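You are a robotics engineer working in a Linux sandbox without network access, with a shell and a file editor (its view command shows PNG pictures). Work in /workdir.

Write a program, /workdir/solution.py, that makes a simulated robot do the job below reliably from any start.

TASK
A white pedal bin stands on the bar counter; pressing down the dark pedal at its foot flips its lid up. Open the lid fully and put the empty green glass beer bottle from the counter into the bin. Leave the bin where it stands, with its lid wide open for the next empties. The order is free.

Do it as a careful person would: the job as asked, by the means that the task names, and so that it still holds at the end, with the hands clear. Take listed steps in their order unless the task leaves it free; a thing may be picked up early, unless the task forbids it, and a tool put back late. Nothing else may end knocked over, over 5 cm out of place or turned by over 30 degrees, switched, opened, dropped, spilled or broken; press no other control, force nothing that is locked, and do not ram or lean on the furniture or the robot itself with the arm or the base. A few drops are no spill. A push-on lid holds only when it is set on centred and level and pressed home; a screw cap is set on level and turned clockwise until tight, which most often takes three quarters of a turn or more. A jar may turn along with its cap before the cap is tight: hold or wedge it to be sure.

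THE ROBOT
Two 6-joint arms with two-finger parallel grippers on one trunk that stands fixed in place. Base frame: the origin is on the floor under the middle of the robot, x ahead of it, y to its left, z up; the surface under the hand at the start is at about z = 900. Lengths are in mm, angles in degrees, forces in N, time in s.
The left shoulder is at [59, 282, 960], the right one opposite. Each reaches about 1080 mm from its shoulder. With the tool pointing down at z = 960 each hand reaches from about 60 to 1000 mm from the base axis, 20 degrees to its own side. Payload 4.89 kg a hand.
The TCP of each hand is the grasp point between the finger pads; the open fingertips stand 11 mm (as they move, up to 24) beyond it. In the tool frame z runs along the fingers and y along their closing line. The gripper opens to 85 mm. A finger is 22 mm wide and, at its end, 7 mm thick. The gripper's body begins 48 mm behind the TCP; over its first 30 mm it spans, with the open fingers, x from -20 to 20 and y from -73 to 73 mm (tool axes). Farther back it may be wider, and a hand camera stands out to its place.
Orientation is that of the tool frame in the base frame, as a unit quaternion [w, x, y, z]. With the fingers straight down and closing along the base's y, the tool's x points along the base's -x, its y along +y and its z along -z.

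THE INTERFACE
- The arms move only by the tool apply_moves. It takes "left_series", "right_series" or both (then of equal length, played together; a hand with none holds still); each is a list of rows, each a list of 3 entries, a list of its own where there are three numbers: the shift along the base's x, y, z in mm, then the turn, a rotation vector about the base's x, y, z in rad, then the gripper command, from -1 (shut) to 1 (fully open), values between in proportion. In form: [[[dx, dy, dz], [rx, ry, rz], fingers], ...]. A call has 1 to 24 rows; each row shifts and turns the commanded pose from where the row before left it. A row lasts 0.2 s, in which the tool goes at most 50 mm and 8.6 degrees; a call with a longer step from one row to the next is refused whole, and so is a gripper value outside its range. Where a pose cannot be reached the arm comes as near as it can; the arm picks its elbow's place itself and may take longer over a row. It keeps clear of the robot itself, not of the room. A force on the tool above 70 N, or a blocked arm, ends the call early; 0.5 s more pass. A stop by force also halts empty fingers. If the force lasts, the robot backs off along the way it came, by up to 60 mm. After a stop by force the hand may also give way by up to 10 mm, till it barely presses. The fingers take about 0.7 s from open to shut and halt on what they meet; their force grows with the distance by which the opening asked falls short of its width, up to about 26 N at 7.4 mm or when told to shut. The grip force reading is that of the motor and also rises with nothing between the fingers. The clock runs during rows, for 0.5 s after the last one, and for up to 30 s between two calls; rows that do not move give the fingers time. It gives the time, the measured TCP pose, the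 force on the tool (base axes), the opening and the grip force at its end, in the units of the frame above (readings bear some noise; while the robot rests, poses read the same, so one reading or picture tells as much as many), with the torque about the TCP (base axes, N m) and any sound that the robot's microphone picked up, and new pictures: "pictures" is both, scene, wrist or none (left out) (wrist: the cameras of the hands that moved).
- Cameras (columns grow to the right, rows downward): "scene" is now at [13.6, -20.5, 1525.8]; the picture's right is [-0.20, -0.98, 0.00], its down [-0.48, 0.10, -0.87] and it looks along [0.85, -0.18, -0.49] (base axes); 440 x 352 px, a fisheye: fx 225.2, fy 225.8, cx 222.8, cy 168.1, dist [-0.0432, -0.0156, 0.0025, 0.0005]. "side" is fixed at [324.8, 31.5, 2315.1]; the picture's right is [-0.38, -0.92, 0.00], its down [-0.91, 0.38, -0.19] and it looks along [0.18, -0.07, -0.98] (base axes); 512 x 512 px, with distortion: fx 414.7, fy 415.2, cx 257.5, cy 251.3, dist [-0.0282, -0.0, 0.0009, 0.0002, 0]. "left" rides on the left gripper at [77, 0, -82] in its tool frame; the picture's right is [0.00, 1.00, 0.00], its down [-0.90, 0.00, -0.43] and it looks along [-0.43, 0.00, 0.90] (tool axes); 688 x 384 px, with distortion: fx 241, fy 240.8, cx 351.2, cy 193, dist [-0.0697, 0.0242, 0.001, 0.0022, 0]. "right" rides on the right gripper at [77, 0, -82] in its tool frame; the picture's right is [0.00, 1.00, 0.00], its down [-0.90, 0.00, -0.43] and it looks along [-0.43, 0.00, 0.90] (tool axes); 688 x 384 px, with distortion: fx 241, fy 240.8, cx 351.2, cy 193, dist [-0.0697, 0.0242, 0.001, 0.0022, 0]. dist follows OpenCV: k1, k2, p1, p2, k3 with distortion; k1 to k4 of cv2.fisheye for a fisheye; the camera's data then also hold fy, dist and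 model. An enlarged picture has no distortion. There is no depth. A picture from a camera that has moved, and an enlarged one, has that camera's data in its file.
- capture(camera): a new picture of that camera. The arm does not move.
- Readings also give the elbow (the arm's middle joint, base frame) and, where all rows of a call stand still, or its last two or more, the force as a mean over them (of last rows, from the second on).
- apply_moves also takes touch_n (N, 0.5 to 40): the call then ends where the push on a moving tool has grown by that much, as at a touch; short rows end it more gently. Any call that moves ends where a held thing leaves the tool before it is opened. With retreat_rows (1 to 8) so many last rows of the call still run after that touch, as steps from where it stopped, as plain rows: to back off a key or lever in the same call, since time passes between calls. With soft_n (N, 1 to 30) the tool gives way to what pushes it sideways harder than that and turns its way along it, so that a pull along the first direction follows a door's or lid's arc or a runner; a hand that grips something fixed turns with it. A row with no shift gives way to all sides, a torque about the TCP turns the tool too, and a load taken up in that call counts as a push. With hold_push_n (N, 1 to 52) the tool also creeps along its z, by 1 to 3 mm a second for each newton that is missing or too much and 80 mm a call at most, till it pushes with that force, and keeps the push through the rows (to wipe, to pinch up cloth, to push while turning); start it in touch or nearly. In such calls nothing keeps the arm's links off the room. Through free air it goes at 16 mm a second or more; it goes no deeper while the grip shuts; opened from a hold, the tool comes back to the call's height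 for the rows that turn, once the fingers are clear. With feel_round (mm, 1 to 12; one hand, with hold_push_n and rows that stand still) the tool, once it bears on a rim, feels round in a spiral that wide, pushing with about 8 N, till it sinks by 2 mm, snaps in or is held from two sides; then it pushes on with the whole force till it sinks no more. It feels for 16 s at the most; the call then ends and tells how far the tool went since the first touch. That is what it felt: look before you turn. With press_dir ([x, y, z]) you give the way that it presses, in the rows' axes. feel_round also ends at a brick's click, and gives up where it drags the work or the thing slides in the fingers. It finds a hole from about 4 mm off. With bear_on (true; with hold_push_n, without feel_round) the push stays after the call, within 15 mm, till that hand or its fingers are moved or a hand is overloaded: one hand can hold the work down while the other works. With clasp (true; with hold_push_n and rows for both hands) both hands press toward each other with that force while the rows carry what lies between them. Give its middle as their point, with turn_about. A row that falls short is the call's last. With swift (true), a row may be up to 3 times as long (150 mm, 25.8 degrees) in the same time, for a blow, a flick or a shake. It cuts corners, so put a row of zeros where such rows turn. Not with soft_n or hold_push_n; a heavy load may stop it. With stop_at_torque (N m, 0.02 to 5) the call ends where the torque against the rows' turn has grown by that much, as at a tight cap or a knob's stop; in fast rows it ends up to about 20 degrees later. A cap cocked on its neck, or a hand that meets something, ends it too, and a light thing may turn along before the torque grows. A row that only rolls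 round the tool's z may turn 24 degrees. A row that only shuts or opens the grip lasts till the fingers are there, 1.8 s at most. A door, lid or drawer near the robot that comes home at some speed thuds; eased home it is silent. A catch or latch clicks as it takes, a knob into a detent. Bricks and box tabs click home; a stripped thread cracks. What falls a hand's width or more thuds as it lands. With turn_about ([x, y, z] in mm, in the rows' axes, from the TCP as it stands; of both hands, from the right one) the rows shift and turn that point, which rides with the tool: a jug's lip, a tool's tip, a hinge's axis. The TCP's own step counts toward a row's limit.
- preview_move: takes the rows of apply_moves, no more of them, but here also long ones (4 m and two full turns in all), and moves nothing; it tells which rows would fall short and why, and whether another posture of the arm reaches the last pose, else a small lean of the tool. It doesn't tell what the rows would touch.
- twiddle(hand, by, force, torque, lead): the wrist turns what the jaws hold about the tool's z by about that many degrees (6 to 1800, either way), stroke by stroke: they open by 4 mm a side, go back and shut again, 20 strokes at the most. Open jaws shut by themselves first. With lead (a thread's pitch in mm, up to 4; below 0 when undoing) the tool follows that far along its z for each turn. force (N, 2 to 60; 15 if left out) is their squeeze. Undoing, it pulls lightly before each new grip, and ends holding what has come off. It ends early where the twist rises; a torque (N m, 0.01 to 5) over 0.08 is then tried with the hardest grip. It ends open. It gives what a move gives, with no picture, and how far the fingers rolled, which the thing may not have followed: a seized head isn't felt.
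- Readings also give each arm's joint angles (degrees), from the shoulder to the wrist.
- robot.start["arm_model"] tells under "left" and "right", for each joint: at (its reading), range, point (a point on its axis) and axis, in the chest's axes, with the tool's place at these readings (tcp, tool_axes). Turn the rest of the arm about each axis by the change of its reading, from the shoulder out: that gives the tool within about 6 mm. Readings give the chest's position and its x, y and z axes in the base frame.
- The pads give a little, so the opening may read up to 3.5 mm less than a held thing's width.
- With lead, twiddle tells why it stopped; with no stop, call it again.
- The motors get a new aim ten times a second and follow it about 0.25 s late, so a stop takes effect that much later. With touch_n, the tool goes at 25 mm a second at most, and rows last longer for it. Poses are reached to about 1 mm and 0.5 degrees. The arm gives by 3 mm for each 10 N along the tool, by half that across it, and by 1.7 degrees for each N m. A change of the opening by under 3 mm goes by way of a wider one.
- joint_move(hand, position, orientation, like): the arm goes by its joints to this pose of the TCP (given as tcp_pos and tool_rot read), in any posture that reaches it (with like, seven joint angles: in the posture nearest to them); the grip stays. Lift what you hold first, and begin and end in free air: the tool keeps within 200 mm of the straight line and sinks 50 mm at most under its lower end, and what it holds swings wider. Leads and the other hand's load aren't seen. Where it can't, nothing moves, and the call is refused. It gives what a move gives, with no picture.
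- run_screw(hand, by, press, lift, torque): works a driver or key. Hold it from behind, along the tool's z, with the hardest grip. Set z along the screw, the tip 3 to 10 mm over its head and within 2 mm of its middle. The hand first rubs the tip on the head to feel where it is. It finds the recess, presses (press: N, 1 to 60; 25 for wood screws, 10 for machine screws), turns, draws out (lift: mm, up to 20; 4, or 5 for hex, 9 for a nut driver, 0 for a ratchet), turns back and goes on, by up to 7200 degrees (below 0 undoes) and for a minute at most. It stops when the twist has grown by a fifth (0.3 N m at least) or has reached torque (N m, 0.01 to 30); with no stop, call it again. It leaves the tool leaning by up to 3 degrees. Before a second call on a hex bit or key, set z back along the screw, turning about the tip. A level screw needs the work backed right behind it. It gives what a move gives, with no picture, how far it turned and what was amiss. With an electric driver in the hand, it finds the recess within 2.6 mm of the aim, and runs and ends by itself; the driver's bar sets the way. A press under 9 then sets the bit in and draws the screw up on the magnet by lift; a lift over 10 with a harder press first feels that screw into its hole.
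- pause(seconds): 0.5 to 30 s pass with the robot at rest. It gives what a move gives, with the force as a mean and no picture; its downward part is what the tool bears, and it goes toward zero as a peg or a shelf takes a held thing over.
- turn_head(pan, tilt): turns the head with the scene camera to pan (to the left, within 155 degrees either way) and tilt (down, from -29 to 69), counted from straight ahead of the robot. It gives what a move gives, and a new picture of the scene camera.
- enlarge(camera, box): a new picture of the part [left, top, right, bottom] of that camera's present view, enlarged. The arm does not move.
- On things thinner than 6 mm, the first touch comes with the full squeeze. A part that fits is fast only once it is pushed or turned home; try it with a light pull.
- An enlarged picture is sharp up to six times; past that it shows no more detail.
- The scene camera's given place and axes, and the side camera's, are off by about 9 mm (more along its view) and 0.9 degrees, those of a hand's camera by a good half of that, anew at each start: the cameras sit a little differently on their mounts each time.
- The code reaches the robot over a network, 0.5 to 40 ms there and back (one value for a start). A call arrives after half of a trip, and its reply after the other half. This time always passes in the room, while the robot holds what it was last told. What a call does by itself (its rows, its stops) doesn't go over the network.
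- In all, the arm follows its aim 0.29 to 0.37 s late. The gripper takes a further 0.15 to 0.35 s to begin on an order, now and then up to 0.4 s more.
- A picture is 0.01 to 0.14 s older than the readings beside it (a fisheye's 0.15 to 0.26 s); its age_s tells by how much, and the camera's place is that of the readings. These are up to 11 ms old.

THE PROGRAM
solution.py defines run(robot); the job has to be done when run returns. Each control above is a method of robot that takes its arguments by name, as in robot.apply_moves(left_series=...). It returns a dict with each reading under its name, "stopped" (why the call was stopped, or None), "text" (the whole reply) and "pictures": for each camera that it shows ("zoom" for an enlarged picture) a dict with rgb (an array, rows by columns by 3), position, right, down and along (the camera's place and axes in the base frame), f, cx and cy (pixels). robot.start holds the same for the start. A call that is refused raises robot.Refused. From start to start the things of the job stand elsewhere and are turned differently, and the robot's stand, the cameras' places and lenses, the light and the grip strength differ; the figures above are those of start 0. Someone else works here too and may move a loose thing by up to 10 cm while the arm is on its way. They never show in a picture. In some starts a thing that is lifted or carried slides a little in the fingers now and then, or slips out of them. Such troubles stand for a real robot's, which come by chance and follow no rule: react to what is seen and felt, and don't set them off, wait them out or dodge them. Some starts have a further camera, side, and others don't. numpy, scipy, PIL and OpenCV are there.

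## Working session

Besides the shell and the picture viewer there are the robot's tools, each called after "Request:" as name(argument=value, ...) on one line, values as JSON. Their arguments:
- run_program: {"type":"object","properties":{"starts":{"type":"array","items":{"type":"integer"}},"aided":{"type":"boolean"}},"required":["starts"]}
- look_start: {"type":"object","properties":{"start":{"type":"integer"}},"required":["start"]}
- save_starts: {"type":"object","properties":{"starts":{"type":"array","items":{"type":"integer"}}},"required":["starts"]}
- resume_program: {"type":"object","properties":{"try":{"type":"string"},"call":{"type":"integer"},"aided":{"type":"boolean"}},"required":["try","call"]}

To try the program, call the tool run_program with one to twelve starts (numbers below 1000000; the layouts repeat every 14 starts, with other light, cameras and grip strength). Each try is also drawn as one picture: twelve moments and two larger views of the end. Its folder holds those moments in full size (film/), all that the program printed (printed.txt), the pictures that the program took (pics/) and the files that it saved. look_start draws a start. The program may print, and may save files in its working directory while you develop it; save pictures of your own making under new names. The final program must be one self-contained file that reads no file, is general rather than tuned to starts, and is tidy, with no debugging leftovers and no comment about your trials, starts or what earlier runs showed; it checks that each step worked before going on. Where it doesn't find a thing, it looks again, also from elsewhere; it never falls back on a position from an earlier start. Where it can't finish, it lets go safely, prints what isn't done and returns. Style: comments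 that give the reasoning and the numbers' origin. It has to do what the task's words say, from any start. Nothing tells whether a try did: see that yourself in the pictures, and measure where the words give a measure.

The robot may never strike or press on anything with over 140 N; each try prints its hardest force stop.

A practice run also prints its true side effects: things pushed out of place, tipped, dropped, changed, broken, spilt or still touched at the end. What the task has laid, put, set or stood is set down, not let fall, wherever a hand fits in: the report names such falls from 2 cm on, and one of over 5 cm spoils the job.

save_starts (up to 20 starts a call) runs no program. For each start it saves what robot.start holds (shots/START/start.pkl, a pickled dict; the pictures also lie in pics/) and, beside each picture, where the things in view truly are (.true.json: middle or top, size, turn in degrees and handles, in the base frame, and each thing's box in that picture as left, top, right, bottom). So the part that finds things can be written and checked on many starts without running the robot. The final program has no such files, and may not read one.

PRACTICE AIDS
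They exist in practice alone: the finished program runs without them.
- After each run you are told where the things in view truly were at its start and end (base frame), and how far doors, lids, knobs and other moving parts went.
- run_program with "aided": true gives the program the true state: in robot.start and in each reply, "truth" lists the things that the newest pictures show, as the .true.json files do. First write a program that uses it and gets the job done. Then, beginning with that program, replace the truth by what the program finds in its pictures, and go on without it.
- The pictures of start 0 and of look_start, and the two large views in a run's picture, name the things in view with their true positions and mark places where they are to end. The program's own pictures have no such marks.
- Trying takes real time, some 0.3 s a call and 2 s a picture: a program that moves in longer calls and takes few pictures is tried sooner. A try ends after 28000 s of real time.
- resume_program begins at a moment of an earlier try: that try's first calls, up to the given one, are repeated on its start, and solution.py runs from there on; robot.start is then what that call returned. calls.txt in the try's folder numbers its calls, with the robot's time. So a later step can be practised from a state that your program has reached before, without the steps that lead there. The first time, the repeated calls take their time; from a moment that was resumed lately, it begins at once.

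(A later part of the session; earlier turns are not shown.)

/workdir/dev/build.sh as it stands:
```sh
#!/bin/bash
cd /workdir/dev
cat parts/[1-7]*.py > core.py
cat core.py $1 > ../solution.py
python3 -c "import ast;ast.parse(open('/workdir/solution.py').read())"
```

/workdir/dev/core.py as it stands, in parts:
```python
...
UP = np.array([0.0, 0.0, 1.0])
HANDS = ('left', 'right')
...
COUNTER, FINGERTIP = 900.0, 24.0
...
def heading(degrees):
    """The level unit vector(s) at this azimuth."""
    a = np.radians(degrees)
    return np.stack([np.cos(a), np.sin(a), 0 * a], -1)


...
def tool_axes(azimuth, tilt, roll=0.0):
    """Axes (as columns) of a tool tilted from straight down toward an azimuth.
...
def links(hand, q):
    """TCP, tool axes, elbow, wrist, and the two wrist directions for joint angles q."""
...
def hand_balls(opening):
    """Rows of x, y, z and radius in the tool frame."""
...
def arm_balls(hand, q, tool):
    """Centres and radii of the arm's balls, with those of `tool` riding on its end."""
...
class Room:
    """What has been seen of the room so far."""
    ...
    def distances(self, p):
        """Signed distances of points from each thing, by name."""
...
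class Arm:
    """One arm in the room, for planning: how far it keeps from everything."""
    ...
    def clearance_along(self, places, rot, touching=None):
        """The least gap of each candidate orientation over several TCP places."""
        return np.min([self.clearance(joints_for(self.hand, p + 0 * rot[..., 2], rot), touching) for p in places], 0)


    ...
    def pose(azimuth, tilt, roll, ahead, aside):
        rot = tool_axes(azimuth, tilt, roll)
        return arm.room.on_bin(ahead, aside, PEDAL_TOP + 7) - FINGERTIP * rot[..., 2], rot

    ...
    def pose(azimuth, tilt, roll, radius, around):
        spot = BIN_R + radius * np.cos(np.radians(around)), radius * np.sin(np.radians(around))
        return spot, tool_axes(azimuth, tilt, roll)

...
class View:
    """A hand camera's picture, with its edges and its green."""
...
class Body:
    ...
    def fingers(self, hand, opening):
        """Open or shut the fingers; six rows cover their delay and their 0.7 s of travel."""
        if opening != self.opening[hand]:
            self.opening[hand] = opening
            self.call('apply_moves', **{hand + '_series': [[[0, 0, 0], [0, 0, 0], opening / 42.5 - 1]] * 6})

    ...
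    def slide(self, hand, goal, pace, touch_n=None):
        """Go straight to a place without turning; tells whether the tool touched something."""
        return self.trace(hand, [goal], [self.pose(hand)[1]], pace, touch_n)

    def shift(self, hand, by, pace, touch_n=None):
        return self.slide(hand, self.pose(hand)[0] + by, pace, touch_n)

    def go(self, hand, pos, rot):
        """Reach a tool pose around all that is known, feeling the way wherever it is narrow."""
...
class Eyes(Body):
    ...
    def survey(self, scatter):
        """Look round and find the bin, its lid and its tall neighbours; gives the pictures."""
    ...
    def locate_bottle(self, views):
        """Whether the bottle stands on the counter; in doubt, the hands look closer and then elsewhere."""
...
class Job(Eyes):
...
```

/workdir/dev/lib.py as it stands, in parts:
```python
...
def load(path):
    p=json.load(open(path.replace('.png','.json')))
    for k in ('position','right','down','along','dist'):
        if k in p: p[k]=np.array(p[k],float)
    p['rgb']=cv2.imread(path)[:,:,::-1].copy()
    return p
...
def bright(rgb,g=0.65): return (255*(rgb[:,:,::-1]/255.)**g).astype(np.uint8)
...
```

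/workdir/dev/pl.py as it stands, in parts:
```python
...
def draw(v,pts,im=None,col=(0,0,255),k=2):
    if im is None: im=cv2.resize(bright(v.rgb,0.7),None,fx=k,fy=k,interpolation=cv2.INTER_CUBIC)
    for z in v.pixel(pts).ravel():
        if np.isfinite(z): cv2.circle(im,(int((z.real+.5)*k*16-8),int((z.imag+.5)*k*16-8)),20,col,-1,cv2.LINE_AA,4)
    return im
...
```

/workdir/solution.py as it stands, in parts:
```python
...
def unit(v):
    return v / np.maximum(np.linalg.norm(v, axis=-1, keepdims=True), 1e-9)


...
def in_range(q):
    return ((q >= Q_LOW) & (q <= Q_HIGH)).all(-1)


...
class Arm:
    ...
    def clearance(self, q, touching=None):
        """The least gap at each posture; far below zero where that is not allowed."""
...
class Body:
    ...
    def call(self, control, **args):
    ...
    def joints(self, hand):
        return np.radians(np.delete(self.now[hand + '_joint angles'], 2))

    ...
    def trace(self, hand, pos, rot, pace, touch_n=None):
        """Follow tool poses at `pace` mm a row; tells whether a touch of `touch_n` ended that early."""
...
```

Request:
resume_program(try="025_start29", call=187)

```text
start 29: the program ran to its end; ended at 597 s after 6 calls; force stops 0; side effects: bar beer is still touched; picture: runs/026_start29/film.png
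truly, at the start (base frame, mm): pedal bin lid middle [802.0, -163.0, 1263.0], turned to -0.0 degrees (shut 0.0, open 94.0); empty beer bottle middle [305.0, -31.0, 1014.0], turned -60.0 degrees; pedal bin middle [802.0, -164.0, 1072.0], turned -178.0 degrees; paper cup middle [560.0, 352.0, 933.0], turned -90.0 degrees; olive money case lid middle [616.0, 471.0, 979.0], turned to -0.0 degrees (shut 0.0, open 95.0); yellow token tin lid middle [455.0, 479.0, 969.0], turned to -0.0 degrees (shut 0.0, open 95.0); cream bowl middle [657.0, 276.0, 928.0], turned -90.0 degrees; order pad middle [430.0, 227.0, 904.0], turned -110.0 degrees; marker pen middle [567.0, 166.0, 909.0], turned 5.0 degrees; paper napkins middle [676.0, 100.0, 966.0], turned -70.0 degrees; yellow token tin middle [456.0, 479.0, 930.0], turned -86.0 degrees; olive money case middle [617.0, 471.0, 935.0], turned -86.0 degrees; bar lamp switch middle [690.0, -421.0, 919.0], turned to 10.0 degrees (shut -10.0, open 10.0); sticky notes middle [522.0, 64.0, 905.0], turned -80.0 degrees; napkin holder middle [676.0, 100.0, 947.0], turned -70.0 degrees; cash box lid middle [421.0, 637.0, 1005.0], turned to -0.0 degrees (shut 0.0, open 100.0)
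truly, at the end (base frame, mm): pedal bin lid middle [819.0, -286.0, 1374.0], turned to 94.0 degrees (shut 0.0, open 94.0); empty beer bottle middle [770.0, -175.0, 1064.0], turned -21.0 degrees; pedal bin middle [814.0, -139.0, 1072.0], turned -178.0 degrees; pedal middle [808.0, 11.0, 939.0], turned to -0.0 degrees (shut 0.0, open 6.0); paper napkins middle [676.0, 100.0, 966.0], turned -70.0 degrees; bar lamp switch middle [690.0, -421.0, 919.0], turned to 10.0 degrees (shut -10.0, open 10.0); napkin holder middle [676.0, 100.0, 947.0], turned -70.0 degrees; sticky notes middle [522.0, 64.0, 905.0], turned -80.0 degrees
truly, parts that move: pedal bin lid turns from 0 (shut) to 94 (open) degrees: -0 at the start, -0 to 94 on the way, 94 at the end; olive money case lid turns from 0 (shut) to 95 (open) degrees: -0 at the start, -0 to -0 on the way, -0 at the end; yellow token tin lid turns from 0 (shut) to 95 (open) degrees: -0 at the start, -0 to -0 on the way, -0 at the end; bar lamp switch turns from -10 (shut) to 10 (open) degrees: 10 at the start, 10 to 10 on the way, 10 at the end; cash box lid turns from 0 (shut) to 100 (open) degrees: -0 at the start, -0 to -0 on the way, -0 at the end; pedal turns from 0 (shut) to 6 (open) degrees: -0 at the start, -0 to 6.5 on the way, -0 at the end
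{'stopped': 'stopped in row 11 (right hand): the arm was blocked (forearm on something outside); the commanded pose is now the measured one', 'time_s': 597.4, 'left_tcp_pos': [409.6, 310.3, 1455.0], 'left_tool_rot': [0.007, -0.239, 0.963, -0.121], 'left_force': [-0.2, -0.4, 0.4], 'left_ft_torque': [0.01, 0.01, -0.02], 'left_grip_width': 84.6, 'left_finger_force': 0.0, 'left_joint angles': [-13.9, -4.9, 0.0, 43.7, 39.7, 76.2, 14.1], 'left_elbow': [26.4, 405.5, 1384.4], 'right_tcp_pos': [771.3, -174.5, 1159.6], 'right_tool_rot': [0.204, 0.688, -0.661, 0.22], 'right_force': [1.2, 0.8, -2.5], 'right_ft_torque': [0.01, -0.04, -0.01], 'right_grip_width': 26.3, 'right_finger_force': 23.0, 'right_joint angles': [18.9, 50.6, 0.0, 17.3, 57.3, 123.4, -70.1], 'right_elbow': [367.7, -308.0, 1228.0], "right joints allow a turn about the tool's z of": [240.0, -100.0], 'the right forearm leant on something, up to 76 N': '', 'chest position': [-0.3, 0.6, 959.9], 'chest axes': [[1.0, -0.0002, 0.0003], [0.0002, 1.0, -0.0009], [-0.0003, 0.0009, 1.0]], 'head pan, tilt': [-10.7, 24.4], 'hardest press of base, trunk or arm so far': '71 N', 'stops so far': 1, 'stopped in row 11 (right hand)': 'the arm was blocked (forearm on something outside); the commanded pose is now the measured one'}
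```

```bash
cd /workdir/dev; ls ../runs/026_start29/pics; cat > b2.py <<'EOF'
from pl import *
q=np.radians([18.9, 50.6, 17.3, 57.3, 123.4, -70.1])
room=Room(bin=np.array([814,-139,900.]),facing=92,lid=(94,),lamp=(np.array([686.,-281,900]),104.))
tcp,rot,elbow,wrist,inward,link=links('right',q)
print(tcp,elbow,wrist,inward,link,rot[:,2])
p,r=arm_balls('right',q,hand_balls(26))
f=room.distances(p)
for k in range(len(p)):
    n=min(f,key=lambda n:f[n][k]); print(k,p[k],r[k],n,round(f[n][k]-r[k],1), 'lamp',round(f['lamp'][k]-r[k],1),'lid',round(f['lid'][k]-r[k],1),'bin',round(f['bin'][k]-r[k],1))
EOF
python3 b2.py
```

```text
227_scene.json
227_scene.png
228_zoom.json
228_zoom.png
229_right.json
229_right.png
230_left.json
230_left.png
231_side.json
231_side.png
232_zoom.json
232_zoom.png
[ 770.6 -171.6 1160.3] [ 370.7 -313.6 1229.8] [ 714.3 -196.  1377.2] [-0.3  0.9  0. ] [ 0.9  0.3 -0.2] [ 0.  -0.6 -0.8]
0 [ 139.6 -246.9 1067.9] 56.0 clutter 97.9 lamp 366.1 lid 561.2 bin 501.0
1 [ 232.8 -215.  1148.8] 56.0 clutter 122.9 lamp 290.5 lid 446.7 bin 404.2
2 [ 364.2 -294.7 1229.8] 64.0 lamp 176.2 lamp 176.2 lid 284.9 bin 286.0
3 [ 343.2 -233.2 1229.8] 64.0 clutter 193.8 lamp 197.5 lid 306.9 bin 290.2
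4 [ 322.1 -171.7 1229.8] 64.0 clutter 193.8 lamp 227.7 lid 337.8 bin 303.0
5 [ 437.2 -283.5 1259.3] 52.0 lamp 131.6 lamp 131.6 lid 218.4 bin 225.9
6 [ 492.1 -264.6 1282.9] 46.0 lamp 98.5 lamp 98.5 lid 165.1 bin 176.8
7 [ 540.2 -248.2 1303.5] 46.0 lamp 66.7 lamp 66.7 lid 115.0 bin 132.6
8 [ 584.9 -232.9 1322.7] 45.0 lamp 42.2 lamp 42.2 lid 73.3 bin 99.3
9 [ 629.6 -217.6 1341.8] 44.0 lamp 29.6 lamp 29.6 lid 40.7 bin 78.2
10 [ 670.8 -203.5 1359.5] 44.0 lid 29.5 lamp 38.1 lid 29.5 bin 74.7
11 [ 717.6 -205.4 1377.2] 43.0 lid 25.8 lamp 51.7 lid 25.8 bin 89.2
12 [ 703.  -162.9 1377.2] 43.0 lid 68.7 lamp 83.0 lid 68.7 bin 89.3
13 [ 686.8 -115.6 1377.2] 43.0 bin 89.3 lamp 124.8 lid 116.4 bin 89.3
14 [ 652.9  -71.1 1380.6] 43.0 bin 101.1 lamp 167.9 lid 164.4 bin 101.1
15 [ 688.2  -59.  1373.6] 43.0 bin 87.6 lamp 171.5 lid 172.5 bin 87.6
16 [ 725.4  -46.3 1366.2] 43.0 bin 78.2 lamp 180.9 lid 183.4 bin 78.2
17 [ 785.9 -176.7 1152.2] 12.0 bin 58.0 lamp 115.2 lid 116.9 bin 58.0
18 [ 756.  -178.  1151.9] 12.0 bin 35.1 lamp 110.6 lid 121.6 bin 35.1
19 [ 788.3 -165.2 1168.7] 13.0 bin 65.2 lamp 105.9 lid 112.7 bin 65.2
20 [ 752.3 -166.7 1168.3] 13.0 bin 36.4 lamp 97.7 lid 117.9 bin 36.4
21 [ 796.5 -152.3 1186.8] 16.0 bin 65.0 lamp 101.2 lid 109.6 bin 65.0
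22 [ 742.6 -154.5 1186.2] 16.0 bin 27.9 lamp 84.4 lid 116.4 bin 27.9
23 [ 808.2 -136.9 1208.3] 20.0 bin 71.5 lamp 104.6 lid 110.7 bin 71.5
24 [ 729.2 -140.2 1207.4] 20.0 bin 12.2 lamp 74.6 lid 118.7 bin 12.2
25 [ 769.5 -179.1 1289.7] 25.0 bin 38.4 lamp 65.8 lid 62.1 bin 38.4
26 [ 768.4 -151.7 1285.2] 18.0 bin 62.4 lamp 90.3 lid 96.1 bin 62.4
27 [ 766.   -76.5 1218.2] 27.0 bin 11.2 lamp 122.0 lid 163.4 bin 11.2
28 [ 768.3 -131.7 1217.7] 26.0 bin 44.7 lamp 83.0 lid 110.5 bin 44.7
29 [ 767.  -108.9 1250.5] 42.0 bin 19.4 lamp 86.4 lid 113.1 bin 19.4
30 [ 766.   -91.8 1275.1] 42.0 bin 16.1 lamp 108.9 lid 131.3 bin 16.1
31 [ 765.   -74.7 1299.8] 42.0 bin 23.6 lamp 133.6 lid 150.1 bin 23.6
32 [ 764.   -57.5 1324.4] 42.0 bin 40.2 lamp 158.4 lid 168.9 bin 40.2
33 [ 763.   -40.4 1349. ] 42.0 bin 62.2 lamp 184.9 lid 187.7 bin 62.2
34 [ 762.   -23.3 1373.6] 42.0 bin 86.6 lamp 213.6 lid 206.5 bin 86.6
```

View /workdir/runs/026_start29/pics/228_zoom.png

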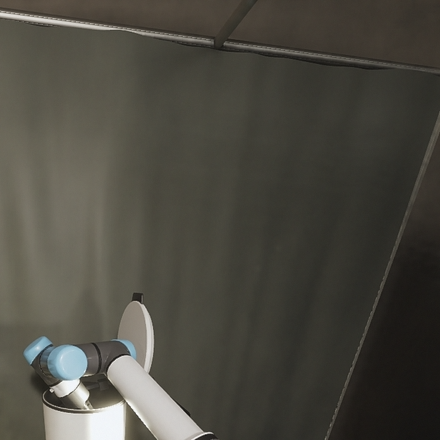

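View /workdir/runs/026_start29/pics/232_zoom.png

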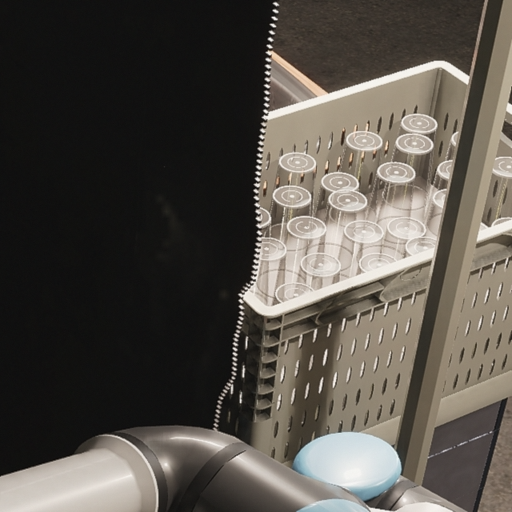

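```bash
cd /workdir/dev; cat > b3.py <<'EOF'
from pl import *
a=bright(load('/workdir/runs/026_start29/pics/230_left.png')['rgb'],0.7)
b=bright(load('/workdir/runs/026_start29/pics/231_side.png')['rgb'],0.7)
a=cv2.resize(a,None,fx=1.6,fy=1.6,interpolation=cv2.INTER_CUBIC)
b=cv2.resize(b,(614,614),interpolation=cv2.INTER_CUBIC)
cv2.imwrite('m.png',np.hstack([a[:614],b]))
EOF
python3 b3.py
```

```text
(no output)
```

View /workdir/dev/m.png

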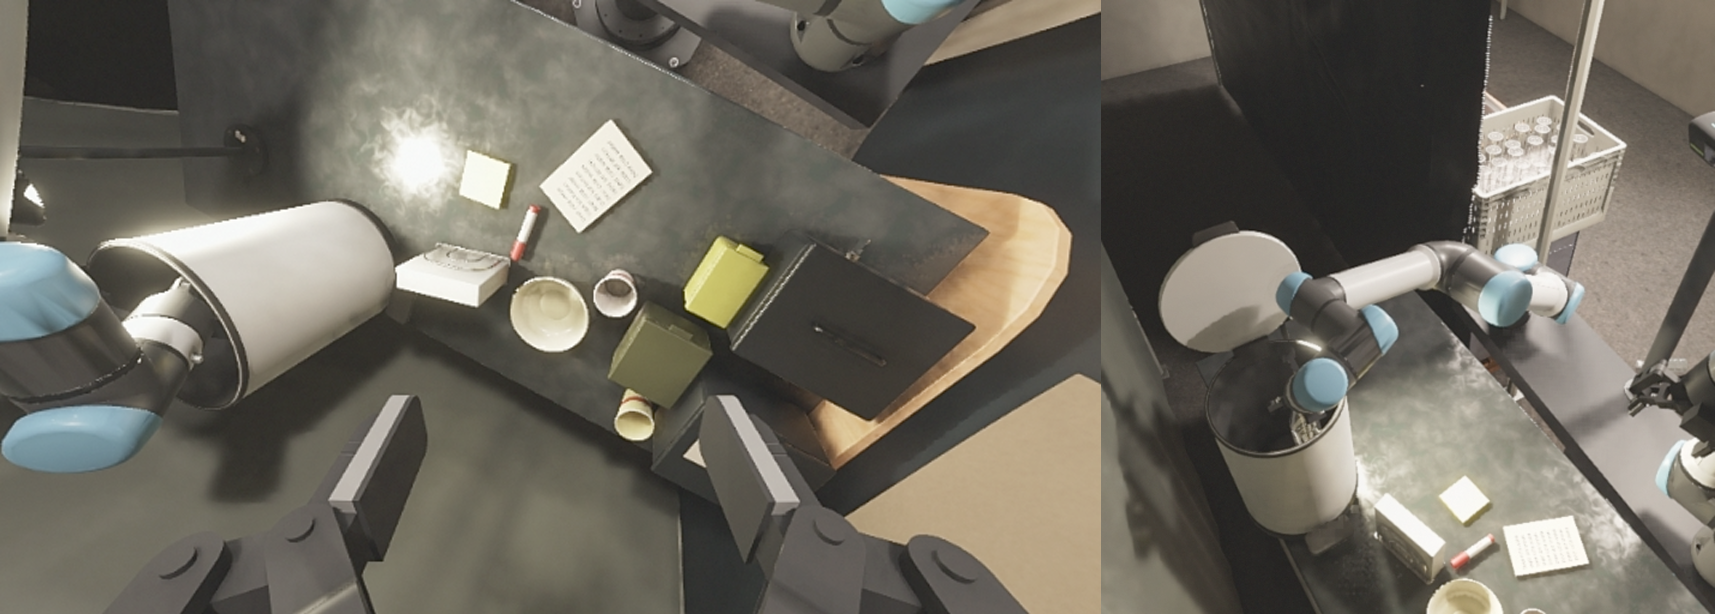

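```bash
cd /workdir/dev; cat > exp7.py <<'EOF'

def run(robot):
    np.set_printoptions(suppress=True, precision=1)
    job = Job(robot)
    for hand in HANDS: job.shift(hand, 150*UP, 30)
    job.locate_bottle(job.survey(0))
    shade = job.room.lamp[0]; print('shade', job.room.lamp)
    h = 'right'; job.fingers(h, 0)
    rot = tool_axes(20, 0)
    job.go(h, shade + 480*UP + FINGERTIP*UP, rot)
    for az, r in [(0,0),(180,20),(180,32),(180,44),(180,56),(135,32),(135,44),(135,56),(90,44),(90,56)]:
        top = shade + r*heading(az) + (470+FINGERTIP)*UP
        job.slide(h, top, 10)
        t = job.slide(h, top - 105*UP, 2, touch_n=2)
        print(az, r, t, job.pose(h)[0] - shade - FINGERTIP*UP, job.now['right_force'])
        job.slide(h, top, 15)
EOF
./build.sh exp7.py
```

```text
(no output)
```

Request:
run_program(starts=[29], aided=true)

```text
start 29: the program crashed; ended at 47 s after 18 calls; force stops 0; side effects: none; picture: runs/027_start29/film.png
truly, at the start (base frame, mm): pedal bin lid middle [802.0, -163.0, 1263.0], turned to -0.0 degrees (shut 0.0, open 94.0); empty beer bottle middle [305.0, -31.0, 1014.0], turned -60.0 degrees; pedal bin middle [802.0, -164.0, 1072.0], turned -178.0 degrees; paper cup middle [560.0, 352.0, 933.0], turned -90.0 degrees; olive money case lid middle [616.0, 471.0, 979.0], turned to -0.0 degrees (shut 0.0, open 95.0); yellow token tin lid middle [455.0, 479.0, 969.0], turned to -0.0 degrees (shut 0.0, open 95.0); cream bowl middle [657.0, 276.0, 928.0], turned -90.0 degrees; order pad middle [430.0, 227.0, 904.0], turned -110.0 degrees; marker pen middle [567.0, 166.0, 909.0], turned 5.0 degrees; paper napkins middle [676.0, 100.0, 966.0], turned -70.0 degrees; yellow token tin middle [456.0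, 479.0, 930.0], turned -86.0 degrees; olive money case middle [617.0, 471.0, 935.0], turned -86.0 degrees; bar lamp switch middle [690.0, -421.0, 919.0], turned to 10.0 degrees (shut -10.0, open 10.0); sticky notes middle [522.0, 64.0, 905.0], turned -80.0 degrees; napkin holder middle [676.0, 100.0, 947.0], turned -70.0 degrees; cash box lid middle [421.0, 637.0, 1005.0], turned to -0.0 degrees (shut 0.0, open 100.0)
truly, at the end (base frame, mm): pedal bin lid middle [802.0, -163.0, 1263.0], turned to -0.0 degrees (shut 0.0, open 94.0); empty beer bottle middle [305.0, -31.0, 1014.0], turned -60.0 degrees; pedal bin middle [802.0, -164.0, 1072.0], turned -178.0 degrees
truly, parts that move: pedal bin lid turns from 0 (shut) to 94 (open) degrees: -0 at the start, -0 to -0 on the way, -0 at the end; olive money case lid turns from 0 (shut) to 95 (open) degrees: -0 at the start, -0 to -0 on the way, -0 at the end; yellow token tin lid turns from 0 (shut) to 95 (open) degrees: -0 at the start, -0 to -0 on the way, -0 at the end; bar lamp switch turns from -10 (shut) to 10 (open) degrees: 10 at the start, 10 to 10 on the way, 10 at the end; cash box lid turns from 0 (shut) to 100 (open) degrees: -0 at the start, -0 to -0 on the way, -0 at the end
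shade (array([ 686.4, -281.2,  900. ]), np.float64(104.16628975190937))
Traceback (most recent call last):
  File "solution.py", line 1504, in run
    job.go(h, shade + 480*UP + FINGERTIP*UP, rot)
    ~~~~~~^^^^^^^^^^^^^^^^^^^^^^^^^^^^^^^^^^^^^^^
  File "solution.py", line 1002, in go
    raise Stuck(f'there is no clear way for the {hand} hand')
<run_path>.Stuck: there is no clear way for the right hand
```

```bash
cd /workdir/dev; cat > b4.py <<'EOF'
from pl import *
room=Room(bin=np.array([802,-164,900.]),facing=92,lid=(0,),lamp=(np.array([686.,-281,900]),104.))
arm=Arm('right',room,arm_balls('left',np.radians([-13.9,-4.9,43.7,39.7,76.2,14.1]),hand_balls(85)),0)
for az in range(-180,180,45):
  for tilt in (0,15,30):
    rot=tool_axes(az,tilt)[None]
    print(az,tilt,[round(float(arm.clearance_along([room.lamp[0]+r*heading(a)+z*UP-FINGERTIP*rot[0,:,2]],rot,['lamp'])[0])) for r,a,z in [(0,0,470),(56,180,470),(56,90,470),(56,180,380)]],end=' | ')
  print()
EOF
python3 b4.py
```

```text
-180 0 [-99, -99, -99, -99] | -180 15 [-99, -99, -99, -99] | -180 30 [-99, -99, -99, -99] | 
-135 0 [-99, -99, -99, 21] | -135 15 [-99, -99, -99, 10] | -135 30 [-99, -99, -99, -99] | 
-90 0 [-99, -99, -99, 17] | -90 15 [-99, -99, -99, 17] | -90 30 [-99, -99, -99, 19] | 
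-45 0 [-99, -99, -99, 21] | -45 15 [-99, 58, -99, 31] | -45 30 [71, 84, 55, 38] | 
0 0 [-99, -99, -99, 30] | 0 15 [52, 62, 40, 41] | 0 30 [62, 62, 75, 50] | 
45 0 [-99, -99, -99, 21] | 45 15 [37, 51, 28, 31] | 45 30 [42, 39, 54, 38] | 
90 0 [-99, -99, -99, 17] | 90 15 [-99, 19, -99, 17] | 90 30 [-99, 35, -99, 19] | 
135 0 [-99, -99, -99, 21] | 135 15 [-99, -99, -99, 10] | 135 30 [-99, -99, -99, -99] | 
```

```bash
cd /workdir/dev; cat > exp7.py <<'EOF'

def run(robot):
    np.set_printoptions(suppress=True, precision=1)
    job = Job(robot)
    for hand in HANDS: job.shift(hand, 150*UP, 30)
    job.locate_bottle(job.survey(0))
    shade = job.room.lamp[0]; print('shade', job.room.lamp)
    h = 'right'; job.fingers(h, 0)
    rot = tool_axes(0, 25); back = -FINGERTIP*rot[:,2]
    job.go(h, shade + 470*UP + back, rot)
    for az, r in [(0,0),(180,20),(180,32),(180,44),(180,56),(135,32),(135,44),(135,56),(90,44),(90,56)]:
        top = shade + r*heading(az) + 470*UP + back
        job.slide(h, top, 10)
        t = job.slide(h, top - 105*UP, 2, touch_n=2)
        print(az, r, t, job.pose(h)[0] - shade - back, job.now['right_force'])
        job.slide(h, top, 15)
EOF
./build.sh exp7.py
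```

```text
(no output)
```

Request:
run_program(starts=[29], aided=true)

```text
start 29: the program ran to its end; ended at 195 s after 65 calls; force stops 0; side effects: none; picture: runs/028_start29/film.png
truly, at the start (base frame, mm): pedal bin lid middle [802.0, -163.0, 1263.0], turned to -0.0 degrees (shut 0.0, open 94.0); empty beer bottle middle [305.0, -31.0, 1014.0], turned -60.0 degrees; pedal bin middle [802.0, -164.0, 1072.0], turned -178.0 degrees; paper cup middle [560.0, 352.0, 933.0], turned -90.0 degrees; olive money case lid middle [616.0, 471.0, 979.0], turned to -0.0 degrees (shut 0.0, open 95.0); yellow token tin lid middle [455.0, 479.0, 969.0], turned to -0.0 degrees (shut 0.0, open 95.0); cream bowl middle [657.0, 276.0, 928.0], turned -90.0 degrees; order pad middle [430.0, 227.0, 904.0], turned -110.0 degrees; marker pen middle [567.0, 166.0, 909.0], turned 5.0 degrees; paper napkins middle [676.0, 100.0, 966.0], turned -70.0 degrees; yellow token tin middle [456.0, 479.0, 930.0], turned -86.0 degrees; olive money case middle [617.0, 471.0, 935.0], turned -86.0 degrees; bar lamp switch middle [690.0, -421.0, 919.0], turned to 10.0 degrees (shut -10.0, open 10.0); sticky notes middle [522.0, 64.0, 905.0], turned -80.0 degrees; napkin holder middle [676.0, 100.0, 947.0], turned -70.0 degrees; cash box lid middle [421.0, 637.0, 1005.0], turned to -0.0 degrees (shut 0.0, open 100.0)
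truly, at the end (base frame, mm): pedal bin lid middle [802.0, -163.0, 1263.0], turned to -0.0 degrees (shut 0.0, open 94.0); empty beer bottle middle [305.0, -31.0, 1014.0], turned -60.0 degrees; pedal bin middle [802.0, -164.0, 1072.0], turned -178.0 degrees
truly, parts that move: pedal bin lid turns from 0 (shut) to 94 (open) degrees: -0 at the start, -0 to -0 on the way, -0 at the end; olive money case lid turns from 0 (shut) to 95 (open) degrees: -0 at the start, -0 to -0 on the way, -0 at the end; yellow token tin lid turns from 0 (shut) to 95 (open) degrees: -0 at the start, -0 to -0 on the way, -0 at the end; bar lamp switch turns from -10 (shut) to 10 (open) degrees: 10 at the start, 10 to 10 on the way, 10 at the end; cash box lid turns from 0 (shut) to 100 (open) degrees: -0 at the start, -0 to -0 on the way, -0 at the end; pedal turns from 0 (shut) to 6 (open) degrees: -0 at the start, -0 to -0 on the way, -0 at the end
shade (array([ 686.3, -281.3,  900. ]), np.float64(104.32150432282276))
0 0 True [ -0.2  -0.1 429.3] [-0.1, -0.8, 0.2]
180 20 True [-20.2  -0.5 422.9] [-0.2, 0.9, -0.4]
180 32 True [-32.   -0.3 408.7] [-1.0, 0.3, 0.6]
180 44 True [-44.2  -0.3 384.3] [-2.3, 0.1, 0.2]
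180 56 False [-55.8  -0.5 364.9] [-0.3, -0.2, 1.4]
135 32 True [-22.4  23.5 408.7] [-0.6, 0.4, -0.7]
135 44 True [-32.1  31.8 383.7] [-0.1, 0.7, -0.1]
135 56 False [-39.2  39.6 365.6] [0.0, 1.0, 0.5]
90 44 True [ -0.4  44.4 384.7] [-1.5, 1.4, 0.3]
90 56 False [ -0.3  55.7 364.9] [-0.5, 0.0, -0.7]
```

```bash
cd /workdir/dev; cat > exp8.py <<'EOF'

def probe_q(shade, share, lateral, height):
    # forearm passing `lateral` inward of the shade, at `share` of its length, with its axis `height` over the top
    from scipy.optimize import least_squares
    def full(x): return np.r_[x, x[1]+x[2]+np.radians(10), np.radians(60), 0]
    def res(x):
        tcp, rot, elbow, wrist, inward, link = links('right', full(x))
        return elbow + share*(wrist-elbow) + (7-lateral)*inward - shade - (423+height)*UP
    r = least_squares(res, np.radians([15, 45, 25]))
    return full(r.x), np.abs(r.fun).max()

def run(robot):
    np.set_printoptions(suppress=True, precision=1)
    job = Job(robot)
    for hand in HANDS: job.shift(hand, 150*UP, 30)
    job.locate_bottle(job.survey(0))
    shade = job.room.lamp[0]; print('shade', job.room.lamp)
    h = 'right'; job.fingers(h, 0)
    for share, lateral in [(.85,0),(.85,45),(.85,65),(.85,78),(.85,90),(.85,-65),(.95,78),(.75,78),(.75,0),(.65,65)]:
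        qs = np.array([probe_q(shade, share, lateral, z)[0] for z in np.arange(90, -10, -2.)])
        if not in_range(qs[0]): print('range', share, lateral, np.degrees(qs[0])); continue
        pos, rot = links(h, qs)[:2]
        try:
            job.trace(h, pos[:1], rot[:1], 30)
        except Stuck as e: print(e); break
        for k in range(8, len(qs)):
            if not in_range(qs[k]): print('limit', k); break
            here, axes = job.pose(h)
            rows = [[(pos[k]-here).tolist(), Rotation.from_matrix(rot[k]@axes.T).as_rotvec().tolist(), -1]]
            r = job.call('apply_moves', right_series=rows)
            lean = [x for x in r if 'leant' in x]
            if lean or r['stopped'] or np.linalg.norm(job.pose(h)[0]-pos[k]) > 4: break
        tcp, _, elbow, wrist, inward, link = links(h, job.joints(h))
        d = unit(wrist-elbow); n = np.cross(d, inward); n *= np.sign(n[2]); rel = shade + 423*UP - elbow - 7*inward
        print(share, lateral, 'top at', np.array([rel@d, rel@inward, rel@n]), 'slope', round(np.degrees(np.arcsin(d[2]))), lean, r['stopped'], job.now['right_joint angles'])
        job.trace(h, pos[:1], rot[:1], 20)
EOF
./build.sh exp8.py; cat > b5.py <<'EOF'
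exec(open('/workdir/solution.py').read())
np.set_printoptions(suppress=True, precision=1)
shade=np.array([686.,-281,900])
room=Room(bin=np.array([802,-164,900.]),facing=92,lid=(0,))
arm=Arm('right',room,arm_balls('left',np.radians([-13.9,-4.9,43.7,39.7,76.2,14.1]),hand_balls(85)),0)
for share, lateral in [(.85,0),(.85,45),(.85,65),(.85,78),(.85,90),(.85,-65),(.95,78),(.75,78),(.75,0),(.65,65)]:
    for z in (90,50,10):
        q,e=probe_q(shade,share,lateral,z); print(share,lateral,z,np.degrees(q),round(e,1),links('right',q)[0],arm.clearance(q[None]))
EOF
python3 b5.py
```

```text
0.85 0 90 [11.9 54.8 -0.  64.8 60.   0. ] 21.4 [ 791.7   -1.5 1242.4] [-99.]
0.85 0 50 [11.9 57.2 -0.  67.2 60.   0. ] 3.7 [ 810.7    2.7 1213.4] [-99.]
0.85 0 10 [11.9 49.3 24.1 83.3 60.   0. ] 0.0 [ 821.2    5.  1160.9] [-49.7]
0.85 45 90 [16.  54.7  0.  64.7 60.   0. ] 20.7 [ 759.    50.4 1243. ] [-99.]
0.85 45 50 [15.9 57.2  0.  67.2 60.   0. ] 2.9 [ 778.7   54.5 1213.9] [-99.]
0.85 45 10 [15.9 48.9 24.7 83.7 60.   0. ] 0.0 [ 788.5   57.1 1160.5] [-25.]
0.85 65 90 [17.9 54.6 -0.  64.6 60.   0. ] 19.7 [ 743.    72.4 1243.7] [-99.]
0.85 65 50 [17.7 57.1 -0.  67.1 60.   0. ] 1.9 [ 763.1   76.6 1214.6] [-99.]
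0.85 65 10 [17.7 48.5 25.6 84.1 60.   0. ] 0.0 [ 771.9   79.2 1160.1] [-8.4]
0.85 78 90 [19.1 54.6  0.  64.6 60.   0. ] 18.8 [ 732.1   86.4 1244.4] [-99.]
0.85 78 50 [18.9 57.1  0.  67.1 60.   0. ] 1.0 [ 752.5   90.6 1215.3] [-99.]
0.85 78 10 [18.9 48.1 26.4 84.5 60.   0. ] 0.0 [ 760.5   93.2 1159.7] [2.8]
0.85 90 90 [20.2 54.5  0.  64.5 60.   0. ] 17.8 [ 721.7   99.1 1245.2] [-99.]
0.85 90 50 [20. 57. -0. 67. 60.  0.] 0.0 [ 742.4  103.3 1216. ] [-99.]
0.85 90 10 [20.  47.7 27.2 84.9 60.   0. ] 0.0 [ 749.4  105.9 1159.3] [14.3]
0.85 -65 90 [ 5.9 54.6 -0.  64.6 60.   0. ] 18.7 [ 830.   -80.4 1244.5] [-99.]
0.85 -65 50 [ 6.1 57.   0.  67.  60.   0. ] 0.9 [ 848.5  -75.8 1215.3] [-99.]
0.85 -65 10 [ 6.1 48.  26.5 84.5 60.   0. ] 0.0 [ 856.7  -74.8 1159.7] [-48.5]
0.95 78 90 [18.9 44.  22.7 76.7 60.   0. ] 0.0 [ 723.9   80.7 1231.7] [28.1]
0.95 78 50 [18.9 40.5 35.6 86.1 60.   0. ] 0.0 [ 724.9   81.  1188.7] [16.1]
0.95 78 10 [18.9 39.  44.4 93.4 60.   0. ] 0.0 [ 725.3   81.2 1146.2] [-1.6]
0.75 78 90 [19.4 54.6  0.  64.6 60.   0. ] 49.9 [ 728.8   90.5 1244.7] [-99.]
0.75 78 50 [19.2 57.   0.  67.  60.   0. ] 33.0 [ 749.3   94.8 1215.5] [-99.]
0.75 78 10 [19.  59.7 -0.  69.7 60.   0. ] 16.3 [ 769.4   98.9 1183.8] [-99.]
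0.75 0 90 [11.8 54.8 -0.  64.8 60.   0. ] 52.7 [ 792.    -2.  1242.4] [-99.]
0.75 0 50 [11.9 57.2 -0.  67.2 60.   0. ] 35.9 [ 811.     2.3 1213.4] [-99.]
0.75 0 10 [11.9 59.8  0.  69.8 60.   0. ] 19.2 [ 829.8    6.5 1181.8] [-99.]
0.65 65 90 [18.5 54.6 -0.  64.6 60.   0. ] 82.0 [ 737.4   79.7 1244.1] [-99.]
0.65 65 50 [18.3 57.1 -0.  67.1 60.   0. ] 66.0 [ 757.7   83.9 1215. ] [-99.]
0.65 65 10 [18.2 59.7 -0.  69.7 60.   0. ] 50.3 [ 777.6   88.  1183.3] [-99.]
```

```bash
cd /workdir/dev; sed -i 's/np.radians(60), 0\]/np.radians(35), 0]/; s/for share, lateral in \[.*\]:/for share, lateral in [(.85,0),(.85,45),(.85,65),(.85,78),(.85,90),(.85,-65),(.97,78),(.97,-78),(.75,78),(.75,55),(.75,0)]:/; s/np.arange(90, -10, -2.)/np.arange(76, -30, -2.)/; s/for k in range(8, len(qs))/for k in range(5, len(qs))/' exp8.py; ./build.sh exp8.py; cat > b5.py <<'EOF'
exec(open('/workdir/solution.py').read())
np.set_printoptions(suppress=True, precision=1)
shade=np.array([636.,-231,900])
room=Room(bin=np.array([583,-82,900.]),facing=173,lid=(0,))
arm=Arm('right',room,arm_balls('left',np.radians([-13.9,-4.9,43.7,39.7,76.2,14.1]),hand_balls(85)),0)
for share, lateral in [(.85,0),(.85,45),(.85,65),(.85,78),(.85,90),(.85,-65),(.97,78),(.97,-78),(.75,78),(.75,55),(.75,0)]:
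    for z in (76,10):
        q,e=probe_q(shade,share,lateral,z); print(share,lateral,z,np.degrees(q),round(e,1),links('right',q)[0],arm.clearance(q[None]))
EOF
python3 b5.py
```

```text
0.85 0 76 [17.5 45.9 18.5 74.5 35.   0. ] 0.0 [ 704.5  135.8 1305. ] [29.1]
0.85 0 10 [17.5 40.6 40.6 91.3 35.   0. ] 0.0 [ 709.3  137.3 1222.6] [-20.5]
0.85 45 76 [21.8 45.5 19.4 74.9 35.   0. ] 0.0 [ 660.6  181.8 1304.6] [30.8]
0.85 45 10 [21.8 40.4 41.1 91.5 35.   0. ] 0.0 [ 665.1  183.6 1222.4] [5.1]
0.85 65 76 [23.7 44.9 20.5 75.5 35.   0. ] 0.0 [ 639.1  200.8 1304.1] [33.1]
0.85 65 10 [23.7 40.1 41.7 91.7 35.   0. ] 0.0 [ 643.4  202.6 1222.1] [8.4]
0.85 78 76 [24.9 44.5 21.5 76.  35.   0. ] 0.0 [ 624.5  212.6 1303.6] [35.]
0.85 78 10 [24.9 39.8 42.2 92.  35.   0. ] 0.0 [ 628.6  214.5 1221.9] [4.9]
0.85 90 76 [26.  44.  22.5 76.5 35.   0. ] 0.0 [ 610.6  223.2 1303.2] [37.]
0.85 90 10 [26.  39.5 42.7 92.2 35.   0. ] 0.0 [ 614.5  225.1 1221.6] [3.1]
0.85 -65 76 [11.3 44.4 21.6 76.  35.   0. ] 0.0 [ 756.9   62.8 1303.6] [19.2]
0.85 -65 10 [11.3 39.8 42.2 92.  35.   0. ] 0.0 [ 761.3   63.6 1221.9] [-22.4]
0.97 78 76 [24.9 32.9 44.6 87.5 35.   0. ] 0.0 [ 586.2  194.8 1282.2] [48.]
0.97 78 10 [24.9 31.5 56.9 98.4 35.   0. ] 0.0 [ 586.5  194.9 1214. ] [5.2]
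0.97 -78 76 [10.1 32.5 45.2 87.7 35.   0. ] 0.0 [ 723.9   39.9 1282.2] [18.9]
0.97 -78 10 [10.1 31.2 57.4 98.6 35.   0. ] 0.0 [ 724.2   39.9 1214. ] [-34.7]
0.75 78 76 [25.1 53.9 -0.  63.9 35.   0. ] 20.0 [ 625.7  216.8 1322.2] [-99.]
0.75 78 10 [24.9 50.  20.2 80.2 35.   0. ] 0.0 [ 659.4  228.8 1246.9] [-8.9]
0.75 55 76 [22.9 54.  -0.  64.  35.   0. ] 21.5 [ 651.1  194.5 1320.9] [-99.]
0.75 55 10 [22.7 50.8 18.3 79.1 35.   0. ] 0.0 [ 685.2  206.1 1248.6] [-7.6]
0.75 0 76 [17.5 54.1 -0.  64.1 35.   0. ] 22.7 [ 707.1  136.3 1319.9] [-99.]
0.75 0 10 [17.5 51.6 16.6 78.2 35.   0. ] 0.0 [ 740.7  147.2 1250.1] [15.6]
```

```bash
cd /workdir/dev; sed -i 's/for share, lateral in \[.*\]:/for share, lateral in [(.85,0),(.85,30),(.85,50),(.85,65),(.85,78),(.85,90),(.97,65),(.97,85),(.85,-50),(.8,0),(.8,65)]:/' exp8.py; ./build.sh exp8.py
```

```text
(no output)
```

Request:
run_program(starts=[31], aided=true)

```text
start 31: the program ran to its end; ended at 201 s after 160 calls; force stops 0; side effects: none; picture: runs/029_start31/film.png
truly, at the start (base frame, mm): pedal bin lid middle [582.0, -82.0, 1263.0], turned to -0.0 degrees (shut 0.0, open 94.0); empty beer bottle middle [388.0, 43.0, 1014.0], turned -100.0 degrees; pedal bin middle [583.0, -82.0, 1072.0], turned -97.0 degrees; paper cup middle [557.0, 402.0, 933.0], turned -90.0 degrees; marker pen middle [564.0, 216.0, 909.0], turned 5.0 degrees; paper napkins middle [673.0, 150.0, 966.0], turned -70.0 degrees; order pad middle [427.0, 277.0, 904.0], turned -110.0 degrees; cream bowl middle [654.0, 326.0, 928.0], turned -90.0 degrees; bar lamp switch middle [640.0, -371.0, 919.0], turned to 10.0 degrees (shut -10.0, open 10.0); olive money case lid middle [613.0, 521.0, 979.0], turned to -0.0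 degrees (shut 0.0, open 95.0); yellow token tin lid middle [452.0, 529.0, 969.0], turned to -0.0 degrees (shut 0.0, open 95.0); sticky notes middle [519.0, 114.0, 905.0], turned -80.0 degrees; pedal middle [434.0, -65.0, 939.0], turned to -0.0 degrees (shut 0.0, open 6.0); napkin holder middle [673.0, 150.0, 947.0], turned -70.0 degrees; yellow token tin middle [453.0, 529.0, 930.0], turned -86.0 degrees; olive money case middle [614.0, 521.0, 935.0], turned -86.0 degrees
truly, at the end (base frame, mm): pedal bin lid middle [582.0, -82.0, 1263.0], turned to -0.0 degrees (shut 0.0, open 94.0); empty beer bottle middle [388.0, 43.0, 1014.0], turned -100.0 degrees; pedal bin middle [583.0, -82.0, 1072.0], turned -97.0 degrees; paper napkins middle [673.0, 150.0, 966.0], turned -70.0 degrees; napkin holder middle [673.0, 150.0, 947.0], turned -70.0 degrees
truly, parts that move: pedal bin lid turns from 0 (shut) to 94 (open) degrees: -0 at the start, -0 to -0 on the way, -0 at the end; bar lamp switch turns from -10 (shut) to 10 (open) degrees: 10 at the start, 10 to 10 on the way, 10 at the end; olive money case lid turns from 0 (shut) to 95 (open) degrees: -0 at the start, -0 to -0 on the way, -0 at the end; yellow token tin lid turns from 0 (shut) to 95 (open) degrees: -0 at the start, -0 to -0 on the way, -0 at the end; pedal turns from 0 (shut) to 6 (open) degrees: -0 at the start, -0 to -0 on the way, -0 at the end
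shade (array([ 636.7, -231.6,  900. ]), np.float64(104.41709242748618))
0.85 0 top at [310.1  -2.8 -57.2] slope 21 ['the right forearm leant on something, up to 8 N'] None [17.7, 44.3, 0.0, 24.5, 78.7, 34.9, -0.2]
0.85 30 top at [313.  -32.5 -58. ] slope 20 ['the right forearm leant on something, up to 14 N'] None [20.5, 43.5, 0.0, 26.1, 80.2, 34.9, 0.5]
0.85 50 top at [314.  -52.5 -53. ] slope 19 ['the right forearm leant on something, up to 18 N'] None [22.4, 43.2, 0.0, 27.6, 81.1, 34.8, 0.1]
0.85 65 top at [321.7 -68.4 -42.9] slope 16 ['the right forearm leant on something, up to 32 N'] None [23.9, 41.6, 0.0, 32.8, 85.1, 34.6, 0.5]
0.85 78 top at [327.8 -82.  -27.1] slope 12 ['the right forearm leant on something, up to 10 N'] None [25.2, 40.4, 0.0, 38.0, 89.2, 35.0, 0.5]
0.85 90 top at [329.6 -93.6 -15.4] slope 9 ['the right forearm leant on something, up to 11 N'] None [26.3, 39.9, 0.0, 41.0, 91.6, 35.1, 0.5]
0.97 65 top at [376.4 -67.3 -39. ] slope 6 ['the right forearm leant on something, up to 10 N'] None [23.8, 32.0, 0.0, 51.7, 94.7, 34.8, 1.0]
0.97 85 top at [378.5 -89.4 -18.5] slope 3 ['the right forearm leant on something, up to 13 N'] None [25.9, 31.5, 0.0, 55.6, 97.9, 35.0, 0.8]
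0.85 -50 top at [323.6  47.9 -36.4] slope 14 ['the right forearm leant on something, up to 19 N'] None [12.9, 41.5, 0.0, 34.2, 86.2, 35.0, 0.7]
range 0.8 0 [17.4 54.1 -0.  64.1 35.   0. ]
range 0.8 65 [23.6 54.   0.  64.  35.   0. ]
```

```bash
cd /workdir/dev; cat > b6.py <<'EOF'
from pl import *
q=np.radians([18.9, 50.6, 17.3, 57.3, 123.4, -70.1])
p,r=arm_balls('right',q,hand_balls(26))
outs=[]
for f,k,box in (('231_side.png',4,(40,180,400,380)),('230_left.png',4,(0,100,160,310))):
    pic=load('/workdir/runs/026_start29/pics/'+f)
    im=cv2.resize(bright(pic['rgb'],0.7),None,fx=k,fy=k,interpolation=cv2.INTER_CUBIC)
    v=View(pic,'left'); v.eye=np.array(pic['position'],float); v.axes=np.array([pic[n] for n in('right','down','along')],float)
    for c,rad in zip(p[2:],r[2:]):
        d=unit(c-v.eye); a=unit(np.cross(d,UP)); b=np.cross(d,a); t=np.linspace(0,2*np.pi,40)[:,None]
        draw(v,c+rad*(np.cos(t)*a+np.sin(t)*b),im,k=k)
    outs.append(im[box[1]*k:box[3]*k,box[0]*k:box[2]*k][:800])
cv2.imwrite('m.png',cv2.resize(np.hstack(outs),None,fx=.8,fy=.8,interpolation=cv2.INTER_AREA))
EOF
python3 b6.py
```

```text
(no output)
```

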